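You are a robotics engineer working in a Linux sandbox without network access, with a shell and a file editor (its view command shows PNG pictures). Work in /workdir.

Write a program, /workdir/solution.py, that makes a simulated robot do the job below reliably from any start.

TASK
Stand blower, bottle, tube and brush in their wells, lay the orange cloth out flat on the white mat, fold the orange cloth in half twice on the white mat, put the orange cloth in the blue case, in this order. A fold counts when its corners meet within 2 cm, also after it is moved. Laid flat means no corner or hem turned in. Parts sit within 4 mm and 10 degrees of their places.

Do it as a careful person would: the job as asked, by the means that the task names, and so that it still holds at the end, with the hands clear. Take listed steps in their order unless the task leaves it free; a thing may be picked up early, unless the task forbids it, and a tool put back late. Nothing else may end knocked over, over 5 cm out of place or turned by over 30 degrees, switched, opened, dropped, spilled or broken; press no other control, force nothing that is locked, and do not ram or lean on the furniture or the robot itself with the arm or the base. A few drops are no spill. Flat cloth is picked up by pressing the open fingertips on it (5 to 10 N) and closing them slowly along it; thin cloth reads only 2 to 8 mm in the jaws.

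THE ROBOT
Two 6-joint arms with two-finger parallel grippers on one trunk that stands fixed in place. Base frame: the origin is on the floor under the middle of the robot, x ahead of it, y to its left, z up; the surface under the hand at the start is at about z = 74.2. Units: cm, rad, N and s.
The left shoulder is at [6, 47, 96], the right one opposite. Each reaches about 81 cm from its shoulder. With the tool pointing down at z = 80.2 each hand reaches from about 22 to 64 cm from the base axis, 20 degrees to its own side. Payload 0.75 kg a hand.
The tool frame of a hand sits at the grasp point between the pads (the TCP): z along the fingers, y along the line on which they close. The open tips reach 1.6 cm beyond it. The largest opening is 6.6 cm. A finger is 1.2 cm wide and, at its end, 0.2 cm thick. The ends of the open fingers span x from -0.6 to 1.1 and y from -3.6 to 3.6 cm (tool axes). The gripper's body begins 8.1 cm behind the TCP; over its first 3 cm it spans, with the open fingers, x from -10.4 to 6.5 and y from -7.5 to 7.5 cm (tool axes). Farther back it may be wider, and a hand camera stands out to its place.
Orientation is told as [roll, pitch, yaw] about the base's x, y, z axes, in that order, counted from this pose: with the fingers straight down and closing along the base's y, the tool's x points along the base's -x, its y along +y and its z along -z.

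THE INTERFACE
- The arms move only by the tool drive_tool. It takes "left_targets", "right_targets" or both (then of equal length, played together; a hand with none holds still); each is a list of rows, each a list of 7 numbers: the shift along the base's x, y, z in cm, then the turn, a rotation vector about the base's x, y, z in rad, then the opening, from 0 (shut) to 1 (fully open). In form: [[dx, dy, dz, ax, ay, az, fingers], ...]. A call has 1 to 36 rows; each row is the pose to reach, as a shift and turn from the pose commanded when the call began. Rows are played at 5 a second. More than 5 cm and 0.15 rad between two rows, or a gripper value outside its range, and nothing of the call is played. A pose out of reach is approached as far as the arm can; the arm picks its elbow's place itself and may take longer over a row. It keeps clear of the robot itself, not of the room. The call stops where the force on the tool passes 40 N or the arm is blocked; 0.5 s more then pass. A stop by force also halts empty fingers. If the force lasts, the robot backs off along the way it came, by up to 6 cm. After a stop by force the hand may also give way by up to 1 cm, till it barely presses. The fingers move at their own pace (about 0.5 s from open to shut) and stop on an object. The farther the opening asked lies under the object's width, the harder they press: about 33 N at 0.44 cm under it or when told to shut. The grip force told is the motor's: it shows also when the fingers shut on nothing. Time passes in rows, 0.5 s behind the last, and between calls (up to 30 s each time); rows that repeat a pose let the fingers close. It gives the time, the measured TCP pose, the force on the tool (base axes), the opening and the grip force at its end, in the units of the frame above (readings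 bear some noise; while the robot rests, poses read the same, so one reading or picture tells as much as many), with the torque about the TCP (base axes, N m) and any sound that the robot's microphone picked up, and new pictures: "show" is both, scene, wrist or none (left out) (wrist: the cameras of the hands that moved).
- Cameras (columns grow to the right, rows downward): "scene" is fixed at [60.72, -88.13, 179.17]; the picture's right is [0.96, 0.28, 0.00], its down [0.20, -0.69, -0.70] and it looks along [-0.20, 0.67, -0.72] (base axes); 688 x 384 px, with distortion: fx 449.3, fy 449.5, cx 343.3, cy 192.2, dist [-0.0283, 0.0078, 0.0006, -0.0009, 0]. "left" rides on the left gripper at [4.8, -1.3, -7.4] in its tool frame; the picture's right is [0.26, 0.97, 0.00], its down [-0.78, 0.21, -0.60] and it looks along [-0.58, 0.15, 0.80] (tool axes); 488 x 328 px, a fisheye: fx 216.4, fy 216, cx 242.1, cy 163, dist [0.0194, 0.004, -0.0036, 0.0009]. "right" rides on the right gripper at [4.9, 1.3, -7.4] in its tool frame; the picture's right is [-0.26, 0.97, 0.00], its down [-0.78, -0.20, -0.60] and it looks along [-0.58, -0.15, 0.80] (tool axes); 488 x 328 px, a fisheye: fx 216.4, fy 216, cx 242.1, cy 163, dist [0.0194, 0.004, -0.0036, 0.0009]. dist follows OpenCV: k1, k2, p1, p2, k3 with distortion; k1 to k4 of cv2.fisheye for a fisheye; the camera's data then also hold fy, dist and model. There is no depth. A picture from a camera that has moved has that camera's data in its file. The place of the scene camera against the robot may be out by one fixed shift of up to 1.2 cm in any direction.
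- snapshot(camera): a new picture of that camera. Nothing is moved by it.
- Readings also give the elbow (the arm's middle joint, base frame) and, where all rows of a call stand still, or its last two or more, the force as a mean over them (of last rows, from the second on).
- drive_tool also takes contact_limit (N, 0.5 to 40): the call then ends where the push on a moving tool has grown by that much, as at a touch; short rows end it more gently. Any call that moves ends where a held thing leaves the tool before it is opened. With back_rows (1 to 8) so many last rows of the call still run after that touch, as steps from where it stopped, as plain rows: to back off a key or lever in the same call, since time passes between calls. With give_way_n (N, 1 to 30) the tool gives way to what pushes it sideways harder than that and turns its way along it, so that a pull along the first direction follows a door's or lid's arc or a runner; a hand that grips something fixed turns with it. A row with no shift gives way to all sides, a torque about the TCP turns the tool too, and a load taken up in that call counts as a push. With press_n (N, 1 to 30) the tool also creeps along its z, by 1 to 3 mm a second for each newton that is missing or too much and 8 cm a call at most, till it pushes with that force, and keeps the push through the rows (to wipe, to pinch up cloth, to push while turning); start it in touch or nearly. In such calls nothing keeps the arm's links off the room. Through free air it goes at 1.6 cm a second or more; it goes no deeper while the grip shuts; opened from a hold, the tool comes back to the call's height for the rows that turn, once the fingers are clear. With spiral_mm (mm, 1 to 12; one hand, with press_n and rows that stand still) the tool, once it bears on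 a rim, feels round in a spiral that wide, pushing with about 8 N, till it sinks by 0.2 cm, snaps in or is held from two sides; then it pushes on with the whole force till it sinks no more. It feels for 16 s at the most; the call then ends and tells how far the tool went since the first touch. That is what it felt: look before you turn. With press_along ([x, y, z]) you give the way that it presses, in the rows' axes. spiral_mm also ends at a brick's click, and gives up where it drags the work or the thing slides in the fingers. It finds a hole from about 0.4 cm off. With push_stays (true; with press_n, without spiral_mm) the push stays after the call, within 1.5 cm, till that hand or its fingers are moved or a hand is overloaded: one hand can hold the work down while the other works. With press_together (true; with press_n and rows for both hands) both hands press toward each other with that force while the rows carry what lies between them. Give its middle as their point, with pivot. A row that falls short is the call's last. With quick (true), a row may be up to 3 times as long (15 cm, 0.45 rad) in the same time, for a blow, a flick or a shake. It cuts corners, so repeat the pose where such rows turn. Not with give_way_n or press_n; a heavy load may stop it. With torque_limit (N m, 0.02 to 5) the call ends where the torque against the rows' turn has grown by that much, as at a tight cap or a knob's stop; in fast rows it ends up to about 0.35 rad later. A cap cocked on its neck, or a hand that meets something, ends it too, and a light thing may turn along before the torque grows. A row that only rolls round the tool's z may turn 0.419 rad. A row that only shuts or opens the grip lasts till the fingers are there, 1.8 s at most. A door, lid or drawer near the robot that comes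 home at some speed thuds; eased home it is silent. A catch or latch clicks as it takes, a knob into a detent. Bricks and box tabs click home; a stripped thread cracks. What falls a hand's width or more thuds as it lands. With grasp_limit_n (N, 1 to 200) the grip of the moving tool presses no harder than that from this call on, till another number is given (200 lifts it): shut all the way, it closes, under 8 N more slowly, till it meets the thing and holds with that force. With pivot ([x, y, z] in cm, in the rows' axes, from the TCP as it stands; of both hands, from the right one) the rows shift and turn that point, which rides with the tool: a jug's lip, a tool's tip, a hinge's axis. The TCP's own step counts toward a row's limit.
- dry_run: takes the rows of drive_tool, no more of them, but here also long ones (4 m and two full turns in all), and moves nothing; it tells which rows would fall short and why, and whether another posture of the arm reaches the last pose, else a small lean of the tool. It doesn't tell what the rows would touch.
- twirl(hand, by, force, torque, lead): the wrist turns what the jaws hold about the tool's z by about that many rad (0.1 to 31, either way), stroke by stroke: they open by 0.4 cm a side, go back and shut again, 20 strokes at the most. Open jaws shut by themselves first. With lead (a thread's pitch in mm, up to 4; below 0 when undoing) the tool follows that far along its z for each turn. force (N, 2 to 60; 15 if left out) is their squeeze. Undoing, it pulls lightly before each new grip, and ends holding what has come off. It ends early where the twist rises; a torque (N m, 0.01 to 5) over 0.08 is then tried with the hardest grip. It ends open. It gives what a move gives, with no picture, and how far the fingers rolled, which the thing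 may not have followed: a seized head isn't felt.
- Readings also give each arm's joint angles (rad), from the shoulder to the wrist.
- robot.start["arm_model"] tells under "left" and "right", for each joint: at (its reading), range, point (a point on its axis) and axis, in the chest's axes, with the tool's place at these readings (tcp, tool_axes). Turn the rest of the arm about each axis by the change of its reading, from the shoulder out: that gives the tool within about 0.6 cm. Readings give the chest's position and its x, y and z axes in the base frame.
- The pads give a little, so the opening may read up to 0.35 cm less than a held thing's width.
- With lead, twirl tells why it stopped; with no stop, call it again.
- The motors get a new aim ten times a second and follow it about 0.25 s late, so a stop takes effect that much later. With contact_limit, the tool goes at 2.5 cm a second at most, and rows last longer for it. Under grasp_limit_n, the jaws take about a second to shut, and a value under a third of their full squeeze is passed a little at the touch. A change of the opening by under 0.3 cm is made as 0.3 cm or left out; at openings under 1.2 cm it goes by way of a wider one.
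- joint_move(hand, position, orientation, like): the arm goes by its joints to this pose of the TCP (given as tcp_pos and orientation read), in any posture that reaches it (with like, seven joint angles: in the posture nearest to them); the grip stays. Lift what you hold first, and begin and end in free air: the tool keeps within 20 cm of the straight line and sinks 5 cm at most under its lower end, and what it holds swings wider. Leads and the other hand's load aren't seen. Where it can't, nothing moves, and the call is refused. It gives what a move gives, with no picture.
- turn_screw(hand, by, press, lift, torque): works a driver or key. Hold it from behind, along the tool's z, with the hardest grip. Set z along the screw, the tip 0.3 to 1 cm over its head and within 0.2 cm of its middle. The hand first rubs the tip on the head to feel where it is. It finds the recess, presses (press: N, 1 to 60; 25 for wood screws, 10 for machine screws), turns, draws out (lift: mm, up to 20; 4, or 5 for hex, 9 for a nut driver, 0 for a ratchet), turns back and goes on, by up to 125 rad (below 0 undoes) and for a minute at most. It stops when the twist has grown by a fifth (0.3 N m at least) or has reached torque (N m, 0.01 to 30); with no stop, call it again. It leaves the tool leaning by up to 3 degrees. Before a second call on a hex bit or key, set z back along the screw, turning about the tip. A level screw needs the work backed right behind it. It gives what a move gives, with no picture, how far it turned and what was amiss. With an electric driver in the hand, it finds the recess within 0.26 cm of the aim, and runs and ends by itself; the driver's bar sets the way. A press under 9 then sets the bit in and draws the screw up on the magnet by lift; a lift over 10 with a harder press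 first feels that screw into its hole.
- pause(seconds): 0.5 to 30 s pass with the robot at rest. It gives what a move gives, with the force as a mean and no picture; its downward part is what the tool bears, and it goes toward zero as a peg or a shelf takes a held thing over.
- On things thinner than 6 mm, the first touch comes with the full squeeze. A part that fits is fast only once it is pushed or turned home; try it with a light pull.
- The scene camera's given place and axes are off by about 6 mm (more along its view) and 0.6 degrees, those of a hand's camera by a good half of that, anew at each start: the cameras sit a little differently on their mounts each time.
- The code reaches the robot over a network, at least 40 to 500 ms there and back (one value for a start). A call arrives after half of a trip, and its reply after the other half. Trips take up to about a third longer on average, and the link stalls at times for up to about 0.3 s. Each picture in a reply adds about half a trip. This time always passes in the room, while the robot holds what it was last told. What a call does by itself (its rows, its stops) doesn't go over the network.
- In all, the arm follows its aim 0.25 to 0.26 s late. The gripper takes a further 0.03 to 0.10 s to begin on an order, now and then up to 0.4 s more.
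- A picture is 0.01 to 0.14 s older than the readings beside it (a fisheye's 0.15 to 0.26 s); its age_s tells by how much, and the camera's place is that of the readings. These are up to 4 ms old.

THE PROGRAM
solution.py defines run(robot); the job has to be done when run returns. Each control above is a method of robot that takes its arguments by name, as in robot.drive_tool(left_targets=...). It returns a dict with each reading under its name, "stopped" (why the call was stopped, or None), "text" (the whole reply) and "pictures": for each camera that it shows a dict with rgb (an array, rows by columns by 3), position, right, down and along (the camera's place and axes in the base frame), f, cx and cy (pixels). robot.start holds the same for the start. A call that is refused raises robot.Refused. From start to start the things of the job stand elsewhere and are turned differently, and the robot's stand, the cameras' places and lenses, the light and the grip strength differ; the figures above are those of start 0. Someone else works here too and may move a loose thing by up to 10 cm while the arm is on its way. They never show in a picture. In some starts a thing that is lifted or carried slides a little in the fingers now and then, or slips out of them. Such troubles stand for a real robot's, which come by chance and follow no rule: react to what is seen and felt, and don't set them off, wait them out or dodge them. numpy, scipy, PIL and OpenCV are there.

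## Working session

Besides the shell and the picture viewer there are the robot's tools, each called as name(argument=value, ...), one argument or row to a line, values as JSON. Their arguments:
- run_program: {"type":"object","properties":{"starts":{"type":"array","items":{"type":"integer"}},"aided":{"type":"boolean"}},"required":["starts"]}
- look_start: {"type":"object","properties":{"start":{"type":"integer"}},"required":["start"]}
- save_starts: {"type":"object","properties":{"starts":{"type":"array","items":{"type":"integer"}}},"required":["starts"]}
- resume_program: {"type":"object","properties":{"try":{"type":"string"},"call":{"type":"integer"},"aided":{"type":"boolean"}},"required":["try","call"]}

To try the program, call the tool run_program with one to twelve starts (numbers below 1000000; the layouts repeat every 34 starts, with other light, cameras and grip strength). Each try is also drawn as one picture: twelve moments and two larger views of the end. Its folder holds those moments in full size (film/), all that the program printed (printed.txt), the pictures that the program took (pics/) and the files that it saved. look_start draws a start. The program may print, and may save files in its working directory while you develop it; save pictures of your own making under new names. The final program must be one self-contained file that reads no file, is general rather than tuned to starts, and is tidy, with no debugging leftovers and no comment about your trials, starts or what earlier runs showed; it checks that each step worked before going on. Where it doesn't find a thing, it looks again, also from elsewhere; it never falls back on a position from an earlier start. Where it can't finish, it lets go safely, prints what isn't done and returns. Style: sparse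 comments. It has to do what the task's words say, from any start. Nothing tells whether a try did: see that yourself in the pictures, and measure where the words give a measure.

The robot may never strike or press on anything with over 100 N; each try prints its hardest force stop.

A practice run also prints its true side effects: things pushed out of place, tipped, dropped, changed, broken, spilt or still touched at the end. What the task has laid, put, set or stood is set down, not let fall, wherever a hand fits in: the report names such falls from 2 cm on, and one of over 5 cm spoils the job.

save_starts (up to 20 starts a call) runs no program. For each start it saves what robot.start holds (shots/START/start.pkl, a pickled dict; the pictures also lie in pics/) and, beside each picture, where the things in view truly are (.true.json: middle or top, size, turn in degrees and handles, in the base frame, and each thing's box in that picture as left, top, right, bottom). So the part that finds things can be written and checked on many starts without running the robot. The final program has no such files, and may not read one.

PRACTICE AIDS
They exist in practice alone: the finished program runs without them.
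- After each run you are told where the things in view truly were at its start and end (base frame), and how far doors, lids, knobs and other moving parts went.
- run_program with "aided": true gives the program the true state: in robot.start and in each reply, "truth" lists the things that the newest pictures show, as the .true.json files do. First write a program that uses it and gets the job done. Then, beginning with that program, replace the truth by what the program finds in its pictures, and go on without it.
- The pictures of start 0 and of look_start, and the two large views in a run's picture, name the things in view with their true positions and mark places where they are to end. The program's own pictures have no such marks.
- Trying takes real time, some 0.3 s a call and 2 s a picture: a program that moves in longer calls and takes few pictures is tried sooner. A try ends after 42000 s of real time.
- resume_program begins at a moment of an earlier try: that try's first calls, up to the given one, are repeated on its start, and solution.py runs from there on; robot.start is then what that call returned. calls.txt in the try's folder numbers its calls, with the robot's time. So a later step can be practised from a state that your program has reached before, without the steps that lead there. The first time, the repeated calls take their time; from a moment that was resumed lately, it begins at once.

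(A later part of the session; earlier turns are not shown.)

View /workdir/v/a.png

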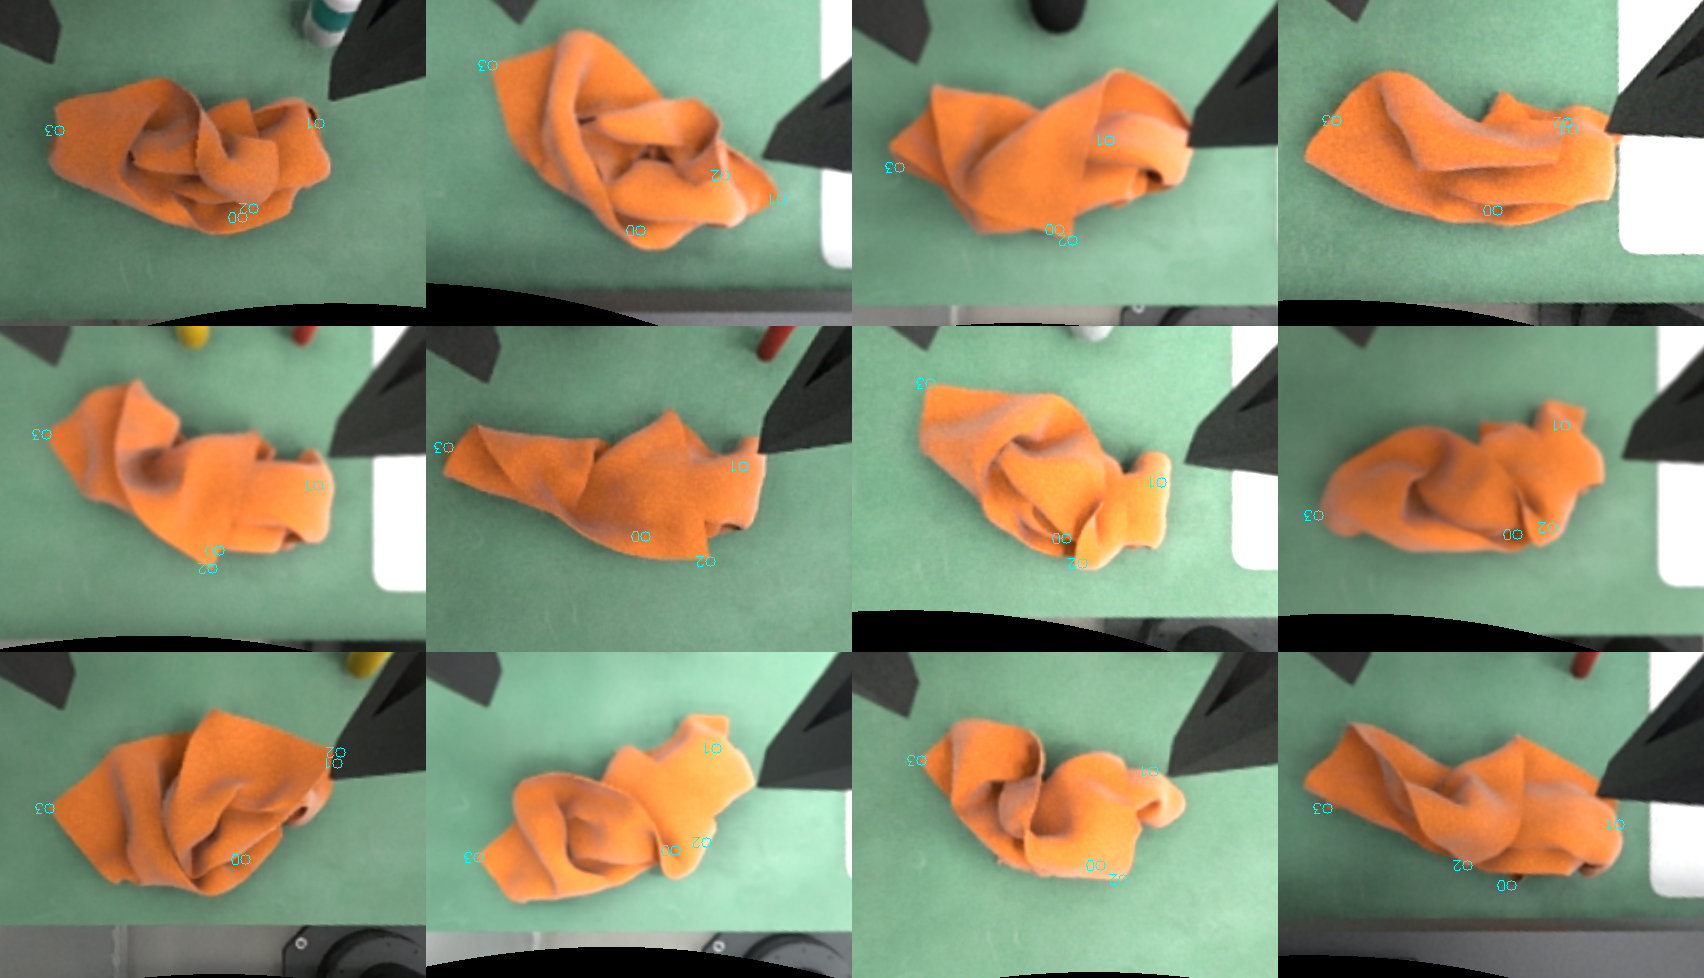

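```bash
cd /workdir && grep -v "locate\|case" runs/027_start13/log.txt | cut -c1-150 | head -90
```

```text
blower way None 54.9
blower left ((-0.10779669180104448), (0.0)) [32.08 -0.4  74.2 ] -1.07
  before [-0.07 -0.03  0.  ] 0.98 T[-0.03  0.03  0.  ] 0
  around [-0.08  0.01  0.  ] [0.55] T[0.05 0.01 0.  ] 0 [-0.07  0.06  0.03]
  closed 3.81 3.5 [ 0.13 -0.09  3.85] [ 0.01  0.   -1.  ]
  carry at 76.2 [32.08 -0.4  74.2 ] -1.07
  held 3.81 [0.48] [-0.    0.01 -0.18] [-0. -0. -0.] T[ 0.11 -0.08 -0.12] 0
  held 3.81 [0.49] [-0.02  0.01 -0.16] [-0.01 -0.   -0.  ] T[-0.06 -0.01 -0.09] 1
  held 3.81 [0.51] [-0.01  0.01 -0.16] [-0.01  0.   -0.  ] T[-0.07  0.02 -0.16] 1
  set [-0.16  0.05 -0.1 ] [-2.2  3.4  0.3] T[-0.2  0.  -0. ] 0
blower way ((1.0601982599898538), (0.0)) 87.2
  before [-0.17  0.07  0.  ] 0.94 T[-0.03 -0.07 -0.  ] 0
  around [-0.01  0.    0.  ] [0.76] T[-0.02 -0.08 -0.  ] 0 [0.09 0.31 0.46]
  closed 3.58 4.3 [0.02 0.04 3.86] [ 0.01 -0.   -1.  ]
  carry at 80.0 [ 57.6  -24.07  76.63] 0.42
  held 3.58 [0.47] [ 0.1   0.04 -0.2 ] [0.01 0.   0.  ] T[-0.   -0.   -0.22] 1
  held 3.58 [0.45] [ 0.17  0.05 -0.21] [0. 0. 0.] T[ 0.1   0.05 -0.27] 1
  held 3.58 [0.42] [-0.1   0.01 -0.14] [0.03 0.   0.  ] T[-0.12 -0.01 -0.19] 1
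  over [-0.38 -0.22 -0.03] T[0.12 0.03 0.1 ] 1 [ 5.7  2.8 -2.2]
  in None [ 0.34 -0.08 -0.32] [ 0.  -0.1  0. ]
  held 3.58 [0.34] [ 0.58  0.11 -0.34] [-0.04  0.    0.  ] T[ 0.44  0.14 -0.38] 1
  held 3.58 [0.45] [-0.43 -0.07  0.14] [ 0.04  0.   -0.  ] T[-0.08 -0.02 -0.22] 2
  held 3.58 [0.4] [-0.07 -0.    0.  ] [0.01 0.   0.  ] T[ 0.03 -0.04 -0.18] 1
  over [0.19 0.13 0.57] T[ 0.17  0.07 -0.2 ] 1 [-0.3  0.2 -3.5]
  in stopped in row 1 (right hand): the force on the tool changed by as much as was asked; the commanded pose now lies on the row's line, as far along
  held 3.58 [0.37] [ 0.78  0.1  -0.21] [-0.09  0.    0.  ] T[ 0.84  0.22 -0.42] 1
  held 3.58 [0.46] [-0.98 -0.11  0.26] [ 0.11  0.   -0.  ] T[-0.51 -0.26 -0.24] 6
  held 3.58 [0.34] [ 0.48  0.06 -0.12] [-0.05  0.   -0.  ] T[ 0.5   0.17 -0.27] 2
  over [-0.06 -0.05  0.39] T[ 0.25  0.07 -0.22] 2 [ 4.9  1.9 -1.5]
  in None [0.16 0.22 0.  ] [-3.1 -2.6  2. ]
  held 3.58 [0.33] [ 0.74  0.08 -0.2 ] [-0.08  0.    0.01] T[ 0.89  0.33 -0.43] 2
  held 3.58 [0.55] [-0.89 -0.07  0.36] [ 0.07  0.   -0.  ] T[-0.25 -0.18 -0.13] 4
  held 3.58 [0.41] [ 0.59  0.06 -0.22] [-0.06  0.    0.  ] T[ 0.63  0.25 -0.28] 0
  over [ 0.07 -0.01  0.55] T[ 0.22  0.02 -0.18] 5 [-1.9 -2.3 -0.8]
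  in None [ 0.09  0.04 -0.07] [-1.3 -0.2  4.7]
  held 3.58 [0.32] [0.52 0.04 0.07] [-0.08 -0.    0.01] T[ 0.57  0.3  -0.03] 6
  held 3.58 [0.37] [-0.86  0.02  0.01] [ 0.14  0.   -0.02] T[-0.51 -0.34 -0.13] 9
  held 3.58 [0.31] [-0.01 -0.01  0.06] [-0.01  0.    0.  ] T[ 0.07  0.03 -0.1 ] 3
  over [ 0.01 -0.    0.39] T[ 0.13 -0.06 -0.02] 2 [-5.6 -1.9  0.1]
  in None [-0.22 -0.11 -0.94] [-1.8 -1.   1.5]
  held 3.58 [0.44] [-0.13 -0.06 -0.09] [0.11 0.   0.  ] T[-0.45 -0.25 -0.16] 9
  home None [0.08 0.19 0.19] [-7.1 -3.7  0.5]
  in well [0.76] [0.12 0.24 0.18] [0. 0. 1.] T[ 0.14  0.33 -0.  ] 0
PACKED blower 166.4 [119]
bottle way None 178.3
bottle left ((0.06522703509418634), (0.2)) [36.58 -3.4  74.2 ] -1.03
  before [-0.06  0.02  0.  ] 0.86 T[ 0.   -0.07 -0.  ] 0
  around [0.02 0.02 0.  ] [0.74] T[-0.02 -0.09 -0.  ] 0 [0.01 0.08 0.48]
  closed 3.26 15.4 [ 1.17 -0.01  5.53] [-0.2   0.   -0.98]
  carry at 76.2 [36.58 -3.4  74.2 ] -1.03
  held 3.26 [0.73] [-0.12  0.01 -0.02] [ 0.  0. -0.] T[-0.04 -0.02 -0.01] 1
  held 3.26 [0.64] [-0.13  0.01 -0.01] [ 0.  0. -0.] T[-0.14  0.14 -0.  ] 1
  held 3.26 [0.7] [-0.13  0.01 -0.01] [ 0.  0. -0.] T[-0.04  0.03 -0.03] 0
  set [-0.04  0.13 -0.03] [ 1.2 -0.4  6. ] T[-0.1  0.1 -0. ] 0
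bottle way ((0.9587940994548696), (0.0)) 212.7
  before [-0.08  0.19  0.  ] 0.72 T[-0.02 -0.09 -0.  ] 0
  around [0.02 0.03 0.  ] [0.53] T[-0.04 -0.12 -0.  ] 0 [0.13 0.21 0.27]
  closed 3.35 12.3 [ 0.2  -0.12  5.79] [ 0.    0.01 -1.  ]
  carry at 87.5 [ 57.23 -29.74  76.63] 1.06
  held 3.35 [0.66] [-0.03 -0.04  0.33] [-0.01  0.    0.  ] T[-0.1  -0.04  0.3 ] 0
  held 3.35 [0.7] [-0.01  0.02 -0.11] [ 0.01  0.   -0.  ] T[-0.02 -0.12  0.22] 1
  held 3.35 [0.67] [ 0.01  0.01 -0.09] [ 0.  0. -0.] T[-0.11 -0.1   0.14] 1
  over [-0.17 -0.    0.59] T[-0.07 -0.01  0.28] 1 [-1.6 -0.2 -2.3]
  in None [ 0.01  0.05 -0.26] [ 0.6  0.6 -0.7]
  held 3.35 [0.69] [ 0.    0.01 -0.11] [ 0.01  0.   -0.  ] T[-0.13 -0.14  0.11] 1
  held 3.35 [0.68] [-0.01  0.01 -0.1 ] [ 0.01  0.   -0.  ] T[-0.07 -0.05  0.2 ] 1
  held 3.35 [0.71] [-0.01  0.02 -0.12] [ 0.01  0.   -0.  ] T[ 0.03 -0.09  0.22] 0
  held 3.35 [0.69] [-0.01  0.02 -0.11] [ 0.01  0.   -0.  ] T[-0.07 -0.15  0.17] 1
  held 3.35 [0.67] [ 0.01  0.01 -0.11] [ 0.01  0.   -0.  ] T[-0.09 -0.13  0.14] 1
  over [ 0.13 -0.    0.52] T[-0.08 -0.1   0.35] 1 [ 0.2  0.2 -3.3]
  in None [ 0.27  0.12 -0.31] [0.3 0.6 0.8]
  held 3.35 [0.67] [ 0.    0.01 -0.11] [ 0.01  0.   -0.  ] T[-0.12 -0.11  0.09] 2
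  held 3.35 [0.68] [-0.01  0.01 -0.1 ] [ 0.01  0.   -0.  ] T[-0.03 -0.09  0.19] 0
  held 3.35 [0.67] [ 0.01  0.01 -0.1 ] [ 0.01  0.   -0.  ] T[-0.07 -0.12  0.17] 1
  over [ 0.41 -0.02  0.64] T[-0.06 -0.21  0.33] 1 [-3.8 -0.6  0.2]
  in None [-0.17  0.02 -1.06] [2.9 0.1 1.4]
  held 3.32 [0.68] [-0.01  0.   -0.05] [ 0.01  0.   -0.  ] T[-0.09 -0.11  0.19] 1
  home None [-0.05 -0.06 -0.07] [0.2 0.  0. ]
  in well [0.81] [-0.01 -0.09  0.1 ] [-0.01 -0.01  1.  ] T[-0.05 -0.13 -0.  ] 0
PACKED bottle 284.2 [201]
tube way None 293.9
tube left ((-0.15490185421855643), (0.2)) [36.58 -3.4  74.2 ] -1.03
  before [-0.05  0.03  0.  ] 0.98 T[-0.03 -0.06  0.03] 0
  around [-0.01  0.03  0.  ] [0.89] T[-0.02 -0.09  0.03] 0 [ 0.17 -0.08  0.14]
  closed 2.41 10.0 [ 1.41 -0.14  5.96] [-0.2   0.   -0.98]
  carry at 76.2 [36.58 -3.4  74.2 ] -1.03
  held 2.41 [0.66] [-0.01 -0.1  -0.41] [ 0.03  0.   -0.01] T[ 0.19  0.03 -0.35] 1
  held 2.41 [0.52] [-0.05  0.02  0.28] [-0.02  0.    0.  ] T[-0.04  0.02 -0.2 ] 2
  held 2.41 [0.4] [ 0.01 -0.03 -0.27] [ 0.02 -0.   -0.  ] T[ 0.18 -0.21 -0.65] 2
  set [ 0.17 -0.33  0.46] [-4.7  7.9  5.7] T[ 0.2  -0.3   0.12] 5
```

```bash
cd /workdir && grep -h -B1 -A1 "LOST" runs/02[67]*/log.txt | cut -c1-200 | head -30; for s in 3 9 13 18 31 32; do echo == $s; cat runs/027_start$s/printed.txt | tail -3 | cut -c1-200; done; grep -v "case" runs/027_start3/log.txt | cut -c1-170 | sed -n '1,200p' | grep -n -i "brush" | head -20
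```

```text
bottle way (np.float64(0.983579906595006), np.float64(0.0)) 173.4
LOST the bottle is not where it was
locate bottle [('tube', array([63.58, 38.26, 74.  ]), np.float64(1.0), np.float64(0.88))]
--
bottle way (np.float64(0.9839982504903458), np.float64(0.0)) 212.5
LOST the bottle is not where it was
locate bottle [('tube', array([63.5 , 38.17, 74.  ]), np.float64(1.0), np.float64(0.88))]
--
bottle way (np.float64(0.9840943917148715), np.float64(0.0)) 248.8
LOST the bottle is not where it was
locate bottle [('tube', array([63.56, 38.29, 74.  ]), np.float64(1.0), np.float64(0.87))]
--
bottle way (np.float64(0.9831300385544793), np.float64(0.0)) 285.1
LOST the bottle is not where it was
locate bottle [('tube', array([63.53, 38.31, 74.  ]), np.float64(1.0), np.float64(0.87))]
--
bottle way (np.float64(0.9846281165504527), np.float64(0.0)) 313.2
LOST the bottle is not where it was
locate bottle [('tube', array([63.6 , 38.33, 74.  ]), np.float64(1.0), np.float64(0.86))]
--
bottle way (np.float64(0.9840030106248735), np.float64(0.0)) 352.2
LOST the bottle is not where it was
locate bottle [('tube', array([63.45, 38.18, 74.  ]), np.float64(1.0), np.float64(0.88))]
--
bottle way (np.float64(0.9841075582984319), np.float64(0.0)) 388.9
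LOST the bottle is not where it was
locate bottle [('tube', array([63.48, 38.19, 74.  ]), np.float64(1.0), np.float64(0.88))]
--
bottle way (np.float64(0.9843772054784284), np.float64(0.0)) 416.7
LOST the bottle is not where it was
== 3
FAILED Trouble('fallen')
== 9
FAILED Trouble("the bottle's well is out of reach")
== 13
CHECKPOINT packed t 604.0
== 18
CHECKPOINT packed t 671.7
== 31
FAILED Trouble('fallen')
== 32
FAILED OutOfReach('the left hand cannot reach [54. 15. 81.]')
1:locate blower [('bottle', ([56.88, 35.27, 74.  ]), (1.0), (0.56)), ('tube', ([44.49, 55.66, 74.  ]), (1.0), (0.92)), ('brush', ([54.42, 29.2 , 74.  ]), (1.0), (0.66))]
4:brush left ((0.6470527316884124), (0.0)) [37.46 15.05 74.2 ] -0.79
118:locate brush []
119:locate brush []
120:locate brush []
121:locate brush []
122:locate brush []
123:locate brush []
124:locate brush []
125:locate brush []
126:locate brush []
127:locate brush []
128:locate brush []
129:locate brush [('brush', ([38.27, 14.9 , 74.84]), (0.0), (1.42))]
```

View /workdir/runs/027_start3/film.png

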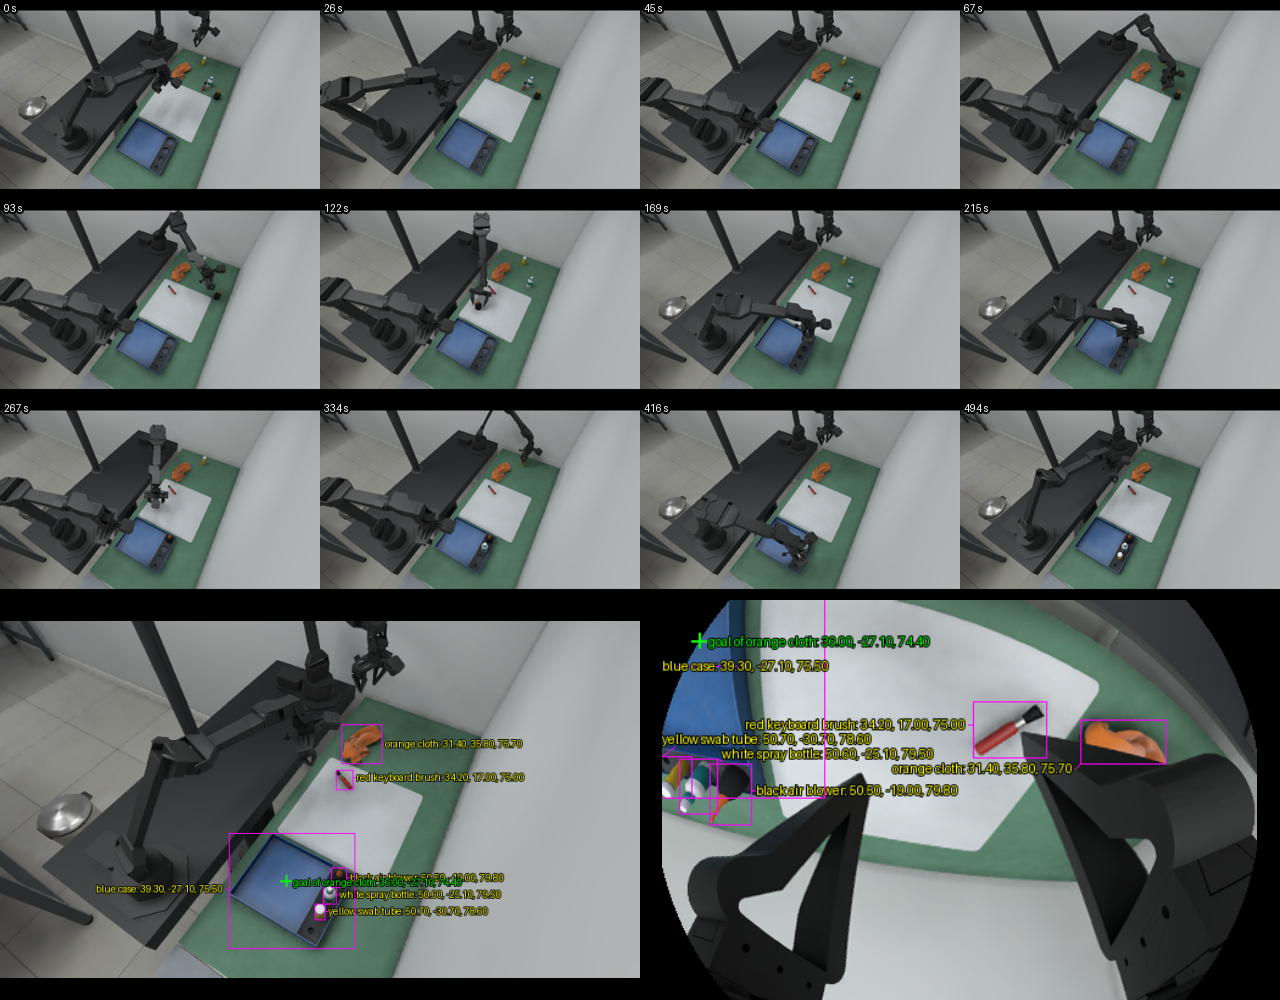

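```bash
cd /workdir && sed -n 5,16p runs/027_start3/log.txt | cut -c1-170; for s in 9 13 18 31 32 3; do grep -h "  set \|closed" runs/027_start$s/log.txt | grep "  set" | cut -c1-100; done; cat > t.py <<'E'
from lib import *
S=load('runs/027_start3/shots')
print([round(v.t) for v in S[:32]])
V=[v for v in S if 60<v.t<100]
sheet([v.rgb for v in V[:9]],'v/a.png',3,.9)
E
python3 t.py
```

```text
brush left ((0.6470527316884124), (0.0)) [37.46 15.05 74.2 ] -0.79
  before [-0.06 -0.05  0.  ] 0.84 T[ 0.1   0.01 -0.  ] 0
  around [-0.07 -0.02  0.  ] [0.71] T[ 0.17  0.04 -0.  ] 0 [-0.15 -0.01 -0.29]
  closed 1.45 9.5 [0.79 0.43 5.93] [-0.01 -0.01 -1.  ]
  carry at 76.2 [37.46 15.05 74.2 ] -0.79
  held 1.45 [0.37] [1.16 0.03 0.27] [-0.24  0.    0.03] T[1.14 0.78 0.29] 4
  held 1.45 [0.32] [ 0.21 -0.16 -0.24] [ 0.02  0.   -0.  ] T[ 1.29 -1.1   0.02] 4
  held 1.45 [0.33] [ 0.19  0.01 -0.05] [-0.02  0.    0.01] T[ 0.69 -0.47  0.24] 13
  set [-0.06 -0.03  0.02] [-0.3 -1.1  1.2] T[ 0.5 -0.3  0.3] 13
blower left ((0.4269926980798798), (0.6000000000000001)) [32.96 -1.45 74.2 ] -1.31
  before [-0.02 -0.    0.  ] 0.95 T[ 0.09 -0.02  0.  ] 0
  around [-0.13 -0.07  0.  ] [0.84] T[0.22 0.04 0.  ] 0 [ 0.5  -0.09  0.67]
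  set [ 0.12  0.09 -0.04] [-3.5  2.7  1.5] T[ 0.2  0.1 -0. ] 2
  set [ 0.09 -0.27  0.1 ] [-2.4  3.   1.9] T[ 0.2 -0.2  0.1] 2
  set [ 0.23 -0.41  0.4 ] [-1.7  2.   1.6] T[ 0.1 -0.2  0.1] 3
  set [-0.16  0.05 -0.1 ] [-2.2  3.4  0.3] T[-0.2  0.  -0. ] 0
  set [-0.04  0.13 -0.03] [ 1.2 -0.4  6. ] T[-0.1  0.1 -0. ] 0
  set [ 0.17 -0.33  0.46] [-4.7  7.9  5.7] T[ 0.2  -0.3   0.12] 5
  set [ 0.09 -0.07  0.1 ] [ 0.  -0.8  1.3] T[-0.1 -0.3  0.1] 2
  set [ 0.15 -0.14  0.15] [-3.   5.8  2.9] T[ 0.1 -0.2  0.1] 3
  set [-0.07 -0.04 -0.  ] [ 0.4 -1.9  4.3] T[-0.2  0.1 -0. ] 0
  set [ 0.07 -0.17 -0.05] [-3.3  5.2  1.4] T[0.   0.   0.03] 1
  set [-0.09 -0.03 -0.04] [ 0.5 -0.1  1.5] T[-0.2  0.1  0.3] 7
  set [-0.12 -0.07 -0.01] [-1.3  0.5  3. ] T[-0.1 -0.1 -0. ] 0
  set [ 0.02 -0.08 -0.02] [ 0.1 -1.4  6.4] T[-0.1  0.1 -0. ] 0
  set [ 0.01 -0.14  0.52] [-0.8 -1.1  5.7] T[ 0.1  -0.2   0.03] 2
  set [0.15 0.03 0.08] [-2.3  3.   2.9] T[ 0.2 -0.1 -0. ] 2
  set [ 0.01 -0.12  0.25] [-0.2 -1.2  3.4] T[ 0.1 -0.1  0.1] 2
  set [ 0.16 -0.2  -0.09] [-2.   3.1  1.9] T[0.  0.  0.1] 4
  set [-0.06 -0.03  0.02] [-0.3 -1.1  1.2] T[ 0.5 -0.3  0.3] 13
  set [-0.03 -0.15  0.04] [ 0.  -0.5  1.4] T[-0.1 -0.1 -0. ] 1
  set [-0.01  0.17  0.07] [0.3 0.  6.9] T[ 0.   0.1 -0. ] 1
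  set [-0.04 -0.04 -0.03] [ 0.5 -1.2  1.6] T[-0.2   0.1   0.22] 1
[6, 8, 10, 14, 17, 20, 26, 29, 31, 36, 38, 41, 48, 53, 56, 60, 66, 75, 80, 81, 93, 100, 110, 116, 118, 132, 139, 147, 151, 154, 158, 170]
```

View /workdir/v/a.png

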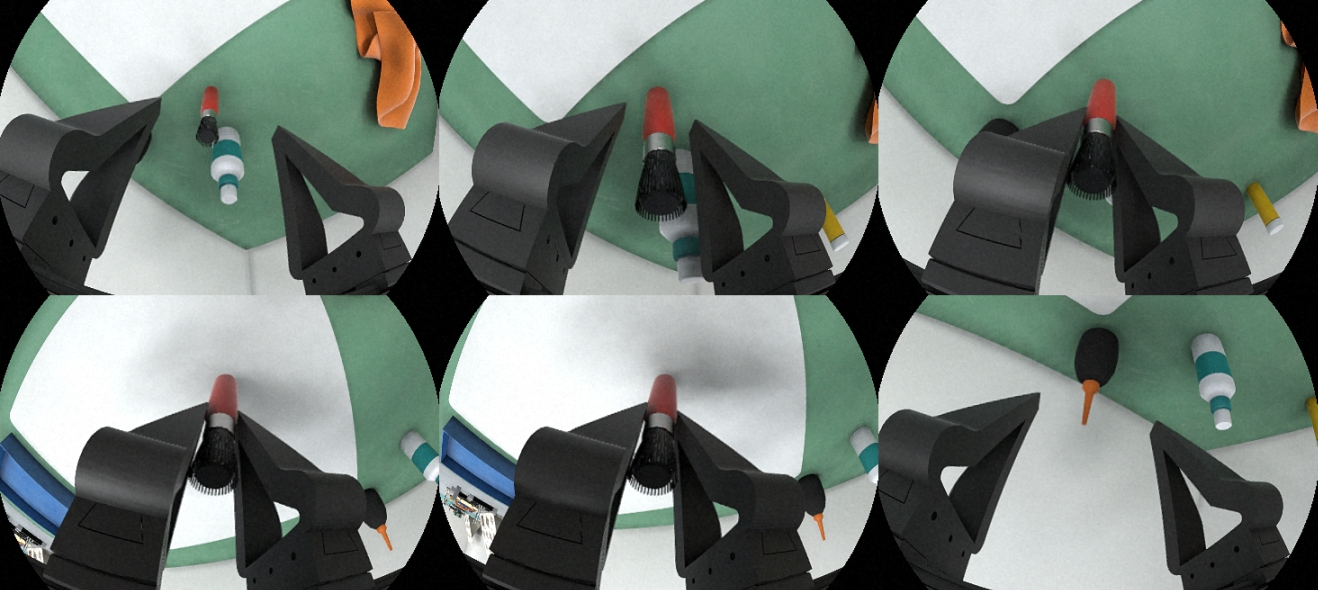

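```bash
cd /workdir && cat > e14.py <<'E'
def run(robot):
    c=Cell(robot); out=[]
    c.park(*c.arms)
    for P in [((50,-28,84),(55,40,84)),((38,-10,90),(34,8,82))]:
        c.move({c.right:[c.radial(c.right,P[0],.1)],c.left:[c.radial(c.left,P[1],.2)]})
        qc={a:a.lead(a.q,a.play) for a in c.arms}; q0=dict(qc); rec=[]
        amp=np.array([.012,.035,.025,.012,.015,.012])
        for s in np.r_[np.linspace(0,1,4)[1:],np.linspace(1,-1,15)[1:],np.linspace(-1,1,15)[1:]]:
            T={}
            for a in c.arms:
                p0,R0=a.nominal(qc[a]); qc[a]=q0[a]+s*amp; p,R=a.nominal(qc[a])
                T[a.name+'_targets']=[[*map(float,p-p0),*map(float,rotvec(R@R0.T)),1.0]]*2
            c.call('drive_tool',**T)
            rec.append([np.r_[qc[a],a.q,a.force] for a in c.arms])
        out.append(rec)
    np.save('hyst',np.array(out))
E
./build.sh e14.py
```

```text
(no output)
```

run_program(
  starts=[3,13,21],
  aided=true,
)

```text
start 3: the program ran to its end; ended at 72 s after 65 calls; force stops 0; side effects: none; picture: runs/028_start3/film.png
truly, at the start (base frame, cm): black air blower middle [65.7, 27.0, 79.4], turned -166.0 degrees; white spray bottle middle [56.9, 35.1, 79.1], turned 154.0 degrees; yellow swab tube middle [44.6, 55.5, 78.2], turned 93.0 degrees; red keyboard brush middle [54.5, 29.1, 78.6], turned -87.0 degrees; orange cloth middle [31.4, 35.8, 75.7], its own corners [[27.6, 35.3, 74.1], [34.2, 29.2, 74.1], [34.2, 30.2, 76.7], [34.9, 48.3, 74.2]], 24% lying open; white mat top [43.5, 6.0, 74.2], turned -90.0 degrees; blue case top [37.0, -27.5, 74.4], turned -90.0 degrees; blue case middle [40.2, -27.5, 75.5], turned -90.0 degrees
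truly, at the end (base frame, cm): black air blower middle [65.7, 27.0, 79.4], turned -166.0 degrees; white spray bottle middle [56.9, 35.1, 79.1], turned 154.0 degrees; yellow swab tube middle [44.6, 55.5, 78.2], turned 93.0 degrees; red keyboard brush middle [54.5, 29.1, 78.6], turned -87.0 degrees; orange cloth middle [31.4, 35.8, 75.7], its own corners [[27.6, 35.3, 74.1], [34.2, 29.2, 74.1], [34.2, 30.2, 76.7], [34.9, 48.3, 74.2]], 24% lying open; white mat top [43.5, 6.0, 74.2], turned -90.0 degrees; blue case top [37.0, -27.5, 74.4], turned -90.0 degrees; blue case middle [40.2, -27.5, 75.5], turned -90.0 degrees

start 13: the program ran to its end; ended at 70 s after 65 calls; force stops 0; side effects: none; picture: runs/028_start13/film.png
truly, at the start (base frame, cm): black air blower middle [54.8, 41.6, 79.4], turned -17.0 degrees; white spray bottle middle [64.8, 50.7, 79.1], turned -159.0 degrees; yellow swab tube middle [63.3, 37.9, 78.2], turned -23.0 degrees; red keyboard brush middle [70.7, 20.0, 78.6], turned -93.0 degrees; orange cloth middle [35.5, 33.6, 76.4], its own corners [[31.5, 32.4, 74.1], [39.5, 26.9, 74.1], [30.8, 36.2, 74.3], [38.2, 47.8, 74.1]], 23% lying open; white mat top [48.5, 1.0, 74.2], turned -90.0 degrees; blue case top [42.0, -32.5, 74.4], turned -90.0 degrees; blue case middle [45.2, -32.5, 75.5], turned -90.0 degrees
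truly, at the end (base frame, cm): black air blower middle [54.8, 41.6, 79.4], turned -16.0 degrees; white spray bottle middle [64.8, 50.7, 79.1], turned -159.0 degrees; yellow swab tube middle [63.3, 37.9, 78.2], turned -23.0 degrees; red keyboard brush middle [70.7, 20.0, 78.6], turned -93.0 degrees; orange cloth middle [35.5, 33.6, 76.4], its own corners [[31.5, 32.4, 74.1], [39.5, 26.9, 74.1], [30.8, 36.2, 74.3], [38.2, 47.8, 74.1]], 23% lying open; white mat top [48.5, 1.0, 74.2], turned -90.0 degrees; blue case top [42.0, -32.5, 74.4], turned -90.0 degrees; blue case middle [45.2, -32.5, 75.5], turned -90.0 degrees

start 21: the program ran to its end; ended at 80 s after 65 calls; force stops 0; side effects: none; picture: runs/028_start21/film.png
truly, at the start (base frame, cm): black air blower middle [61.5, 33.7, 79.4], turned 133.0 degrees; white spray bottle middle [49.8, 50.3, 79.1], turned 11.0 degrees; yellow swab tube middle [67.4, 51.4, 78.2], turned -104.0 degrees; red keyboard brush middle [46.3, 30.7, 78.6], turned -72.0 degrees; orange cloth middle [31.7, 43.4, 76.2], its own corners [[27.8, 40.1, 74.1], [35.9, 35.2, 74.1], [26.0, 38.7, 76.8], [36.1, 55.6, 74.1]], 20% lying open; white mat top [43.5, 6.0, 74.2], turned -90.0 degrees; blue case top [37.0, -27.5, 74.4], turned -90.0 degrees; blue case middle [40.3, -27.5, 75.5], turned -90.0 degrees
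truly, at the end (base frame, cm): black air blower middle [61.5, 33.7, 79.4], turned 133.0 degrees; white spray bottle middle [49.8, 50.3, 79.1], turned 11.0 degrees; yellow swab tube middle [67.4, 51.4, 78.2], turned -104.0 degrees; red keyboard brush middle [43.8, 25.8, 74.9], turned -28.0 degrees; orange cloth middle [31.7, 43.4, 76.2], its own corners [[27.8, 40.1, 74.1], [35.9, 35.2, 74.1], [26.0, 38.7, 76.8], [36.1, 55.6, 74.1]], 20% lying open; white mat top [43.5, 6.0, 74.2], turned -90.0 degrees; blue case top [37.0, -27.5, 74.4], turned -90.0 degrees; blue case middle [40.3, -27.5, 75.5], turned -90.0 degrees
```

```bash
cd /workdir && cat > t.py <<'E'
import numpy as np, cv2
np.set_printoptions(suppress=True,linewidth=200,precision=1)
im=np.full((2*330,6*260,3),255,np.uint8); cols=[(255,0,0),(0,160,0),(0,0,255)]
for k,s in enumerate((3,13,21)):
    H=np.load(f'runs/028_start{s}/hyst.npy')
    for p in range(2):
        for a in range(2):
            h=H[p,:,a]*1000; d=h[:,:6]-h[:,6:12]
            print(s,p,a,'F',(d[-4:].mean(0)-d[13:17].mean(0))/2,'sag',(d[-4:].mean(0)+d[13:17].mean(0))/2)
            if p==a: continue
            for j in range(6):
                x=h[:,j]-h[:,j].mean(); y=h[:,6+j]-h[:,6+j].mean(); S=110/np.abs(x).max()
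                P=np.c_[j*260+130+x*S,p*330+60+k*100-y*S].astype(np.int32); cv2.polylines(im,[P],False,cols[k],1)
                for q in P: cv2.circle(im,tuple(map(int,q)),2,cols[k],-1)
cv2.imwrite('v/a.png',im)
E
python3 t.py
```

```text
3 0 0 F [ 1.7 22.8  0.9  1.2  4.3 -0.6] sag [ -4.  -28.    3.7   2.5   1.5  -5.5]
3 0 1 F [ 1.6 22.9 -1.2  2.8  3.8 -0.9] sag [  0.6 -28.7  -0.1  -2.1   4.   -0.9]
3 1 0 F [ 1.4 21.4  7.5  4.8  4.  -2.6] sag [  0.2 -16.3  -5.6  -3.6  -4.8  -3.5]
3 1 1 F [ 1.8 18.4  6.   0.9  2.7 -2.6] sag [  1.4 -23.2  -0.4  -3.5  -0.4  -1. ]
13 0 0 F [ 2.2 18.5  8.5  1.3  2.4 -0.1] sag [  1.7 -25.2   2.4  -0.6   6.4   3.5]
13 0 1 F [ 1.6 19.3  5.3  1.2  0.9  3.6] sag [ -0.4 -25.6   4.4  -2.5  -4.4  -2.1]
13 1 0 F [ 2.9 20.1  5.6  0.2  4.8  0.1] sag [ -2.8 -23.6  10.7  -3.   -8.5   0.1]
13 1 1 F [ 1.6 21.8  2.9  3.7  3.8  0.9] sag [ -1.1 -25.8   1.5   1.    1.2  -2.5]
21 0 0 F [ 1.4 19.6  4.3  1.3  2.5 -1.9] sag [  0.5 -26.7   2.9   2.9  -3.5  -2.9]
21 0 1 F [ 1.3 20.   6.   3.8  1.2  0.4] sag [  0.4 -25.9   2.1   1.4   0.4   1. ]
21 1 0 F [ 2.7 19.1  4.5  2.2  1.8 -1.4] sag [ -1.8 -19.   -5.6   0.5   3.5  -4.4]
21 1 1 F [ 2.6 20.8  4.5  0.3  4.2  3.9] sag [  0.6 -21.7  -2.9  -2.4   5.6  -0.5]
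```

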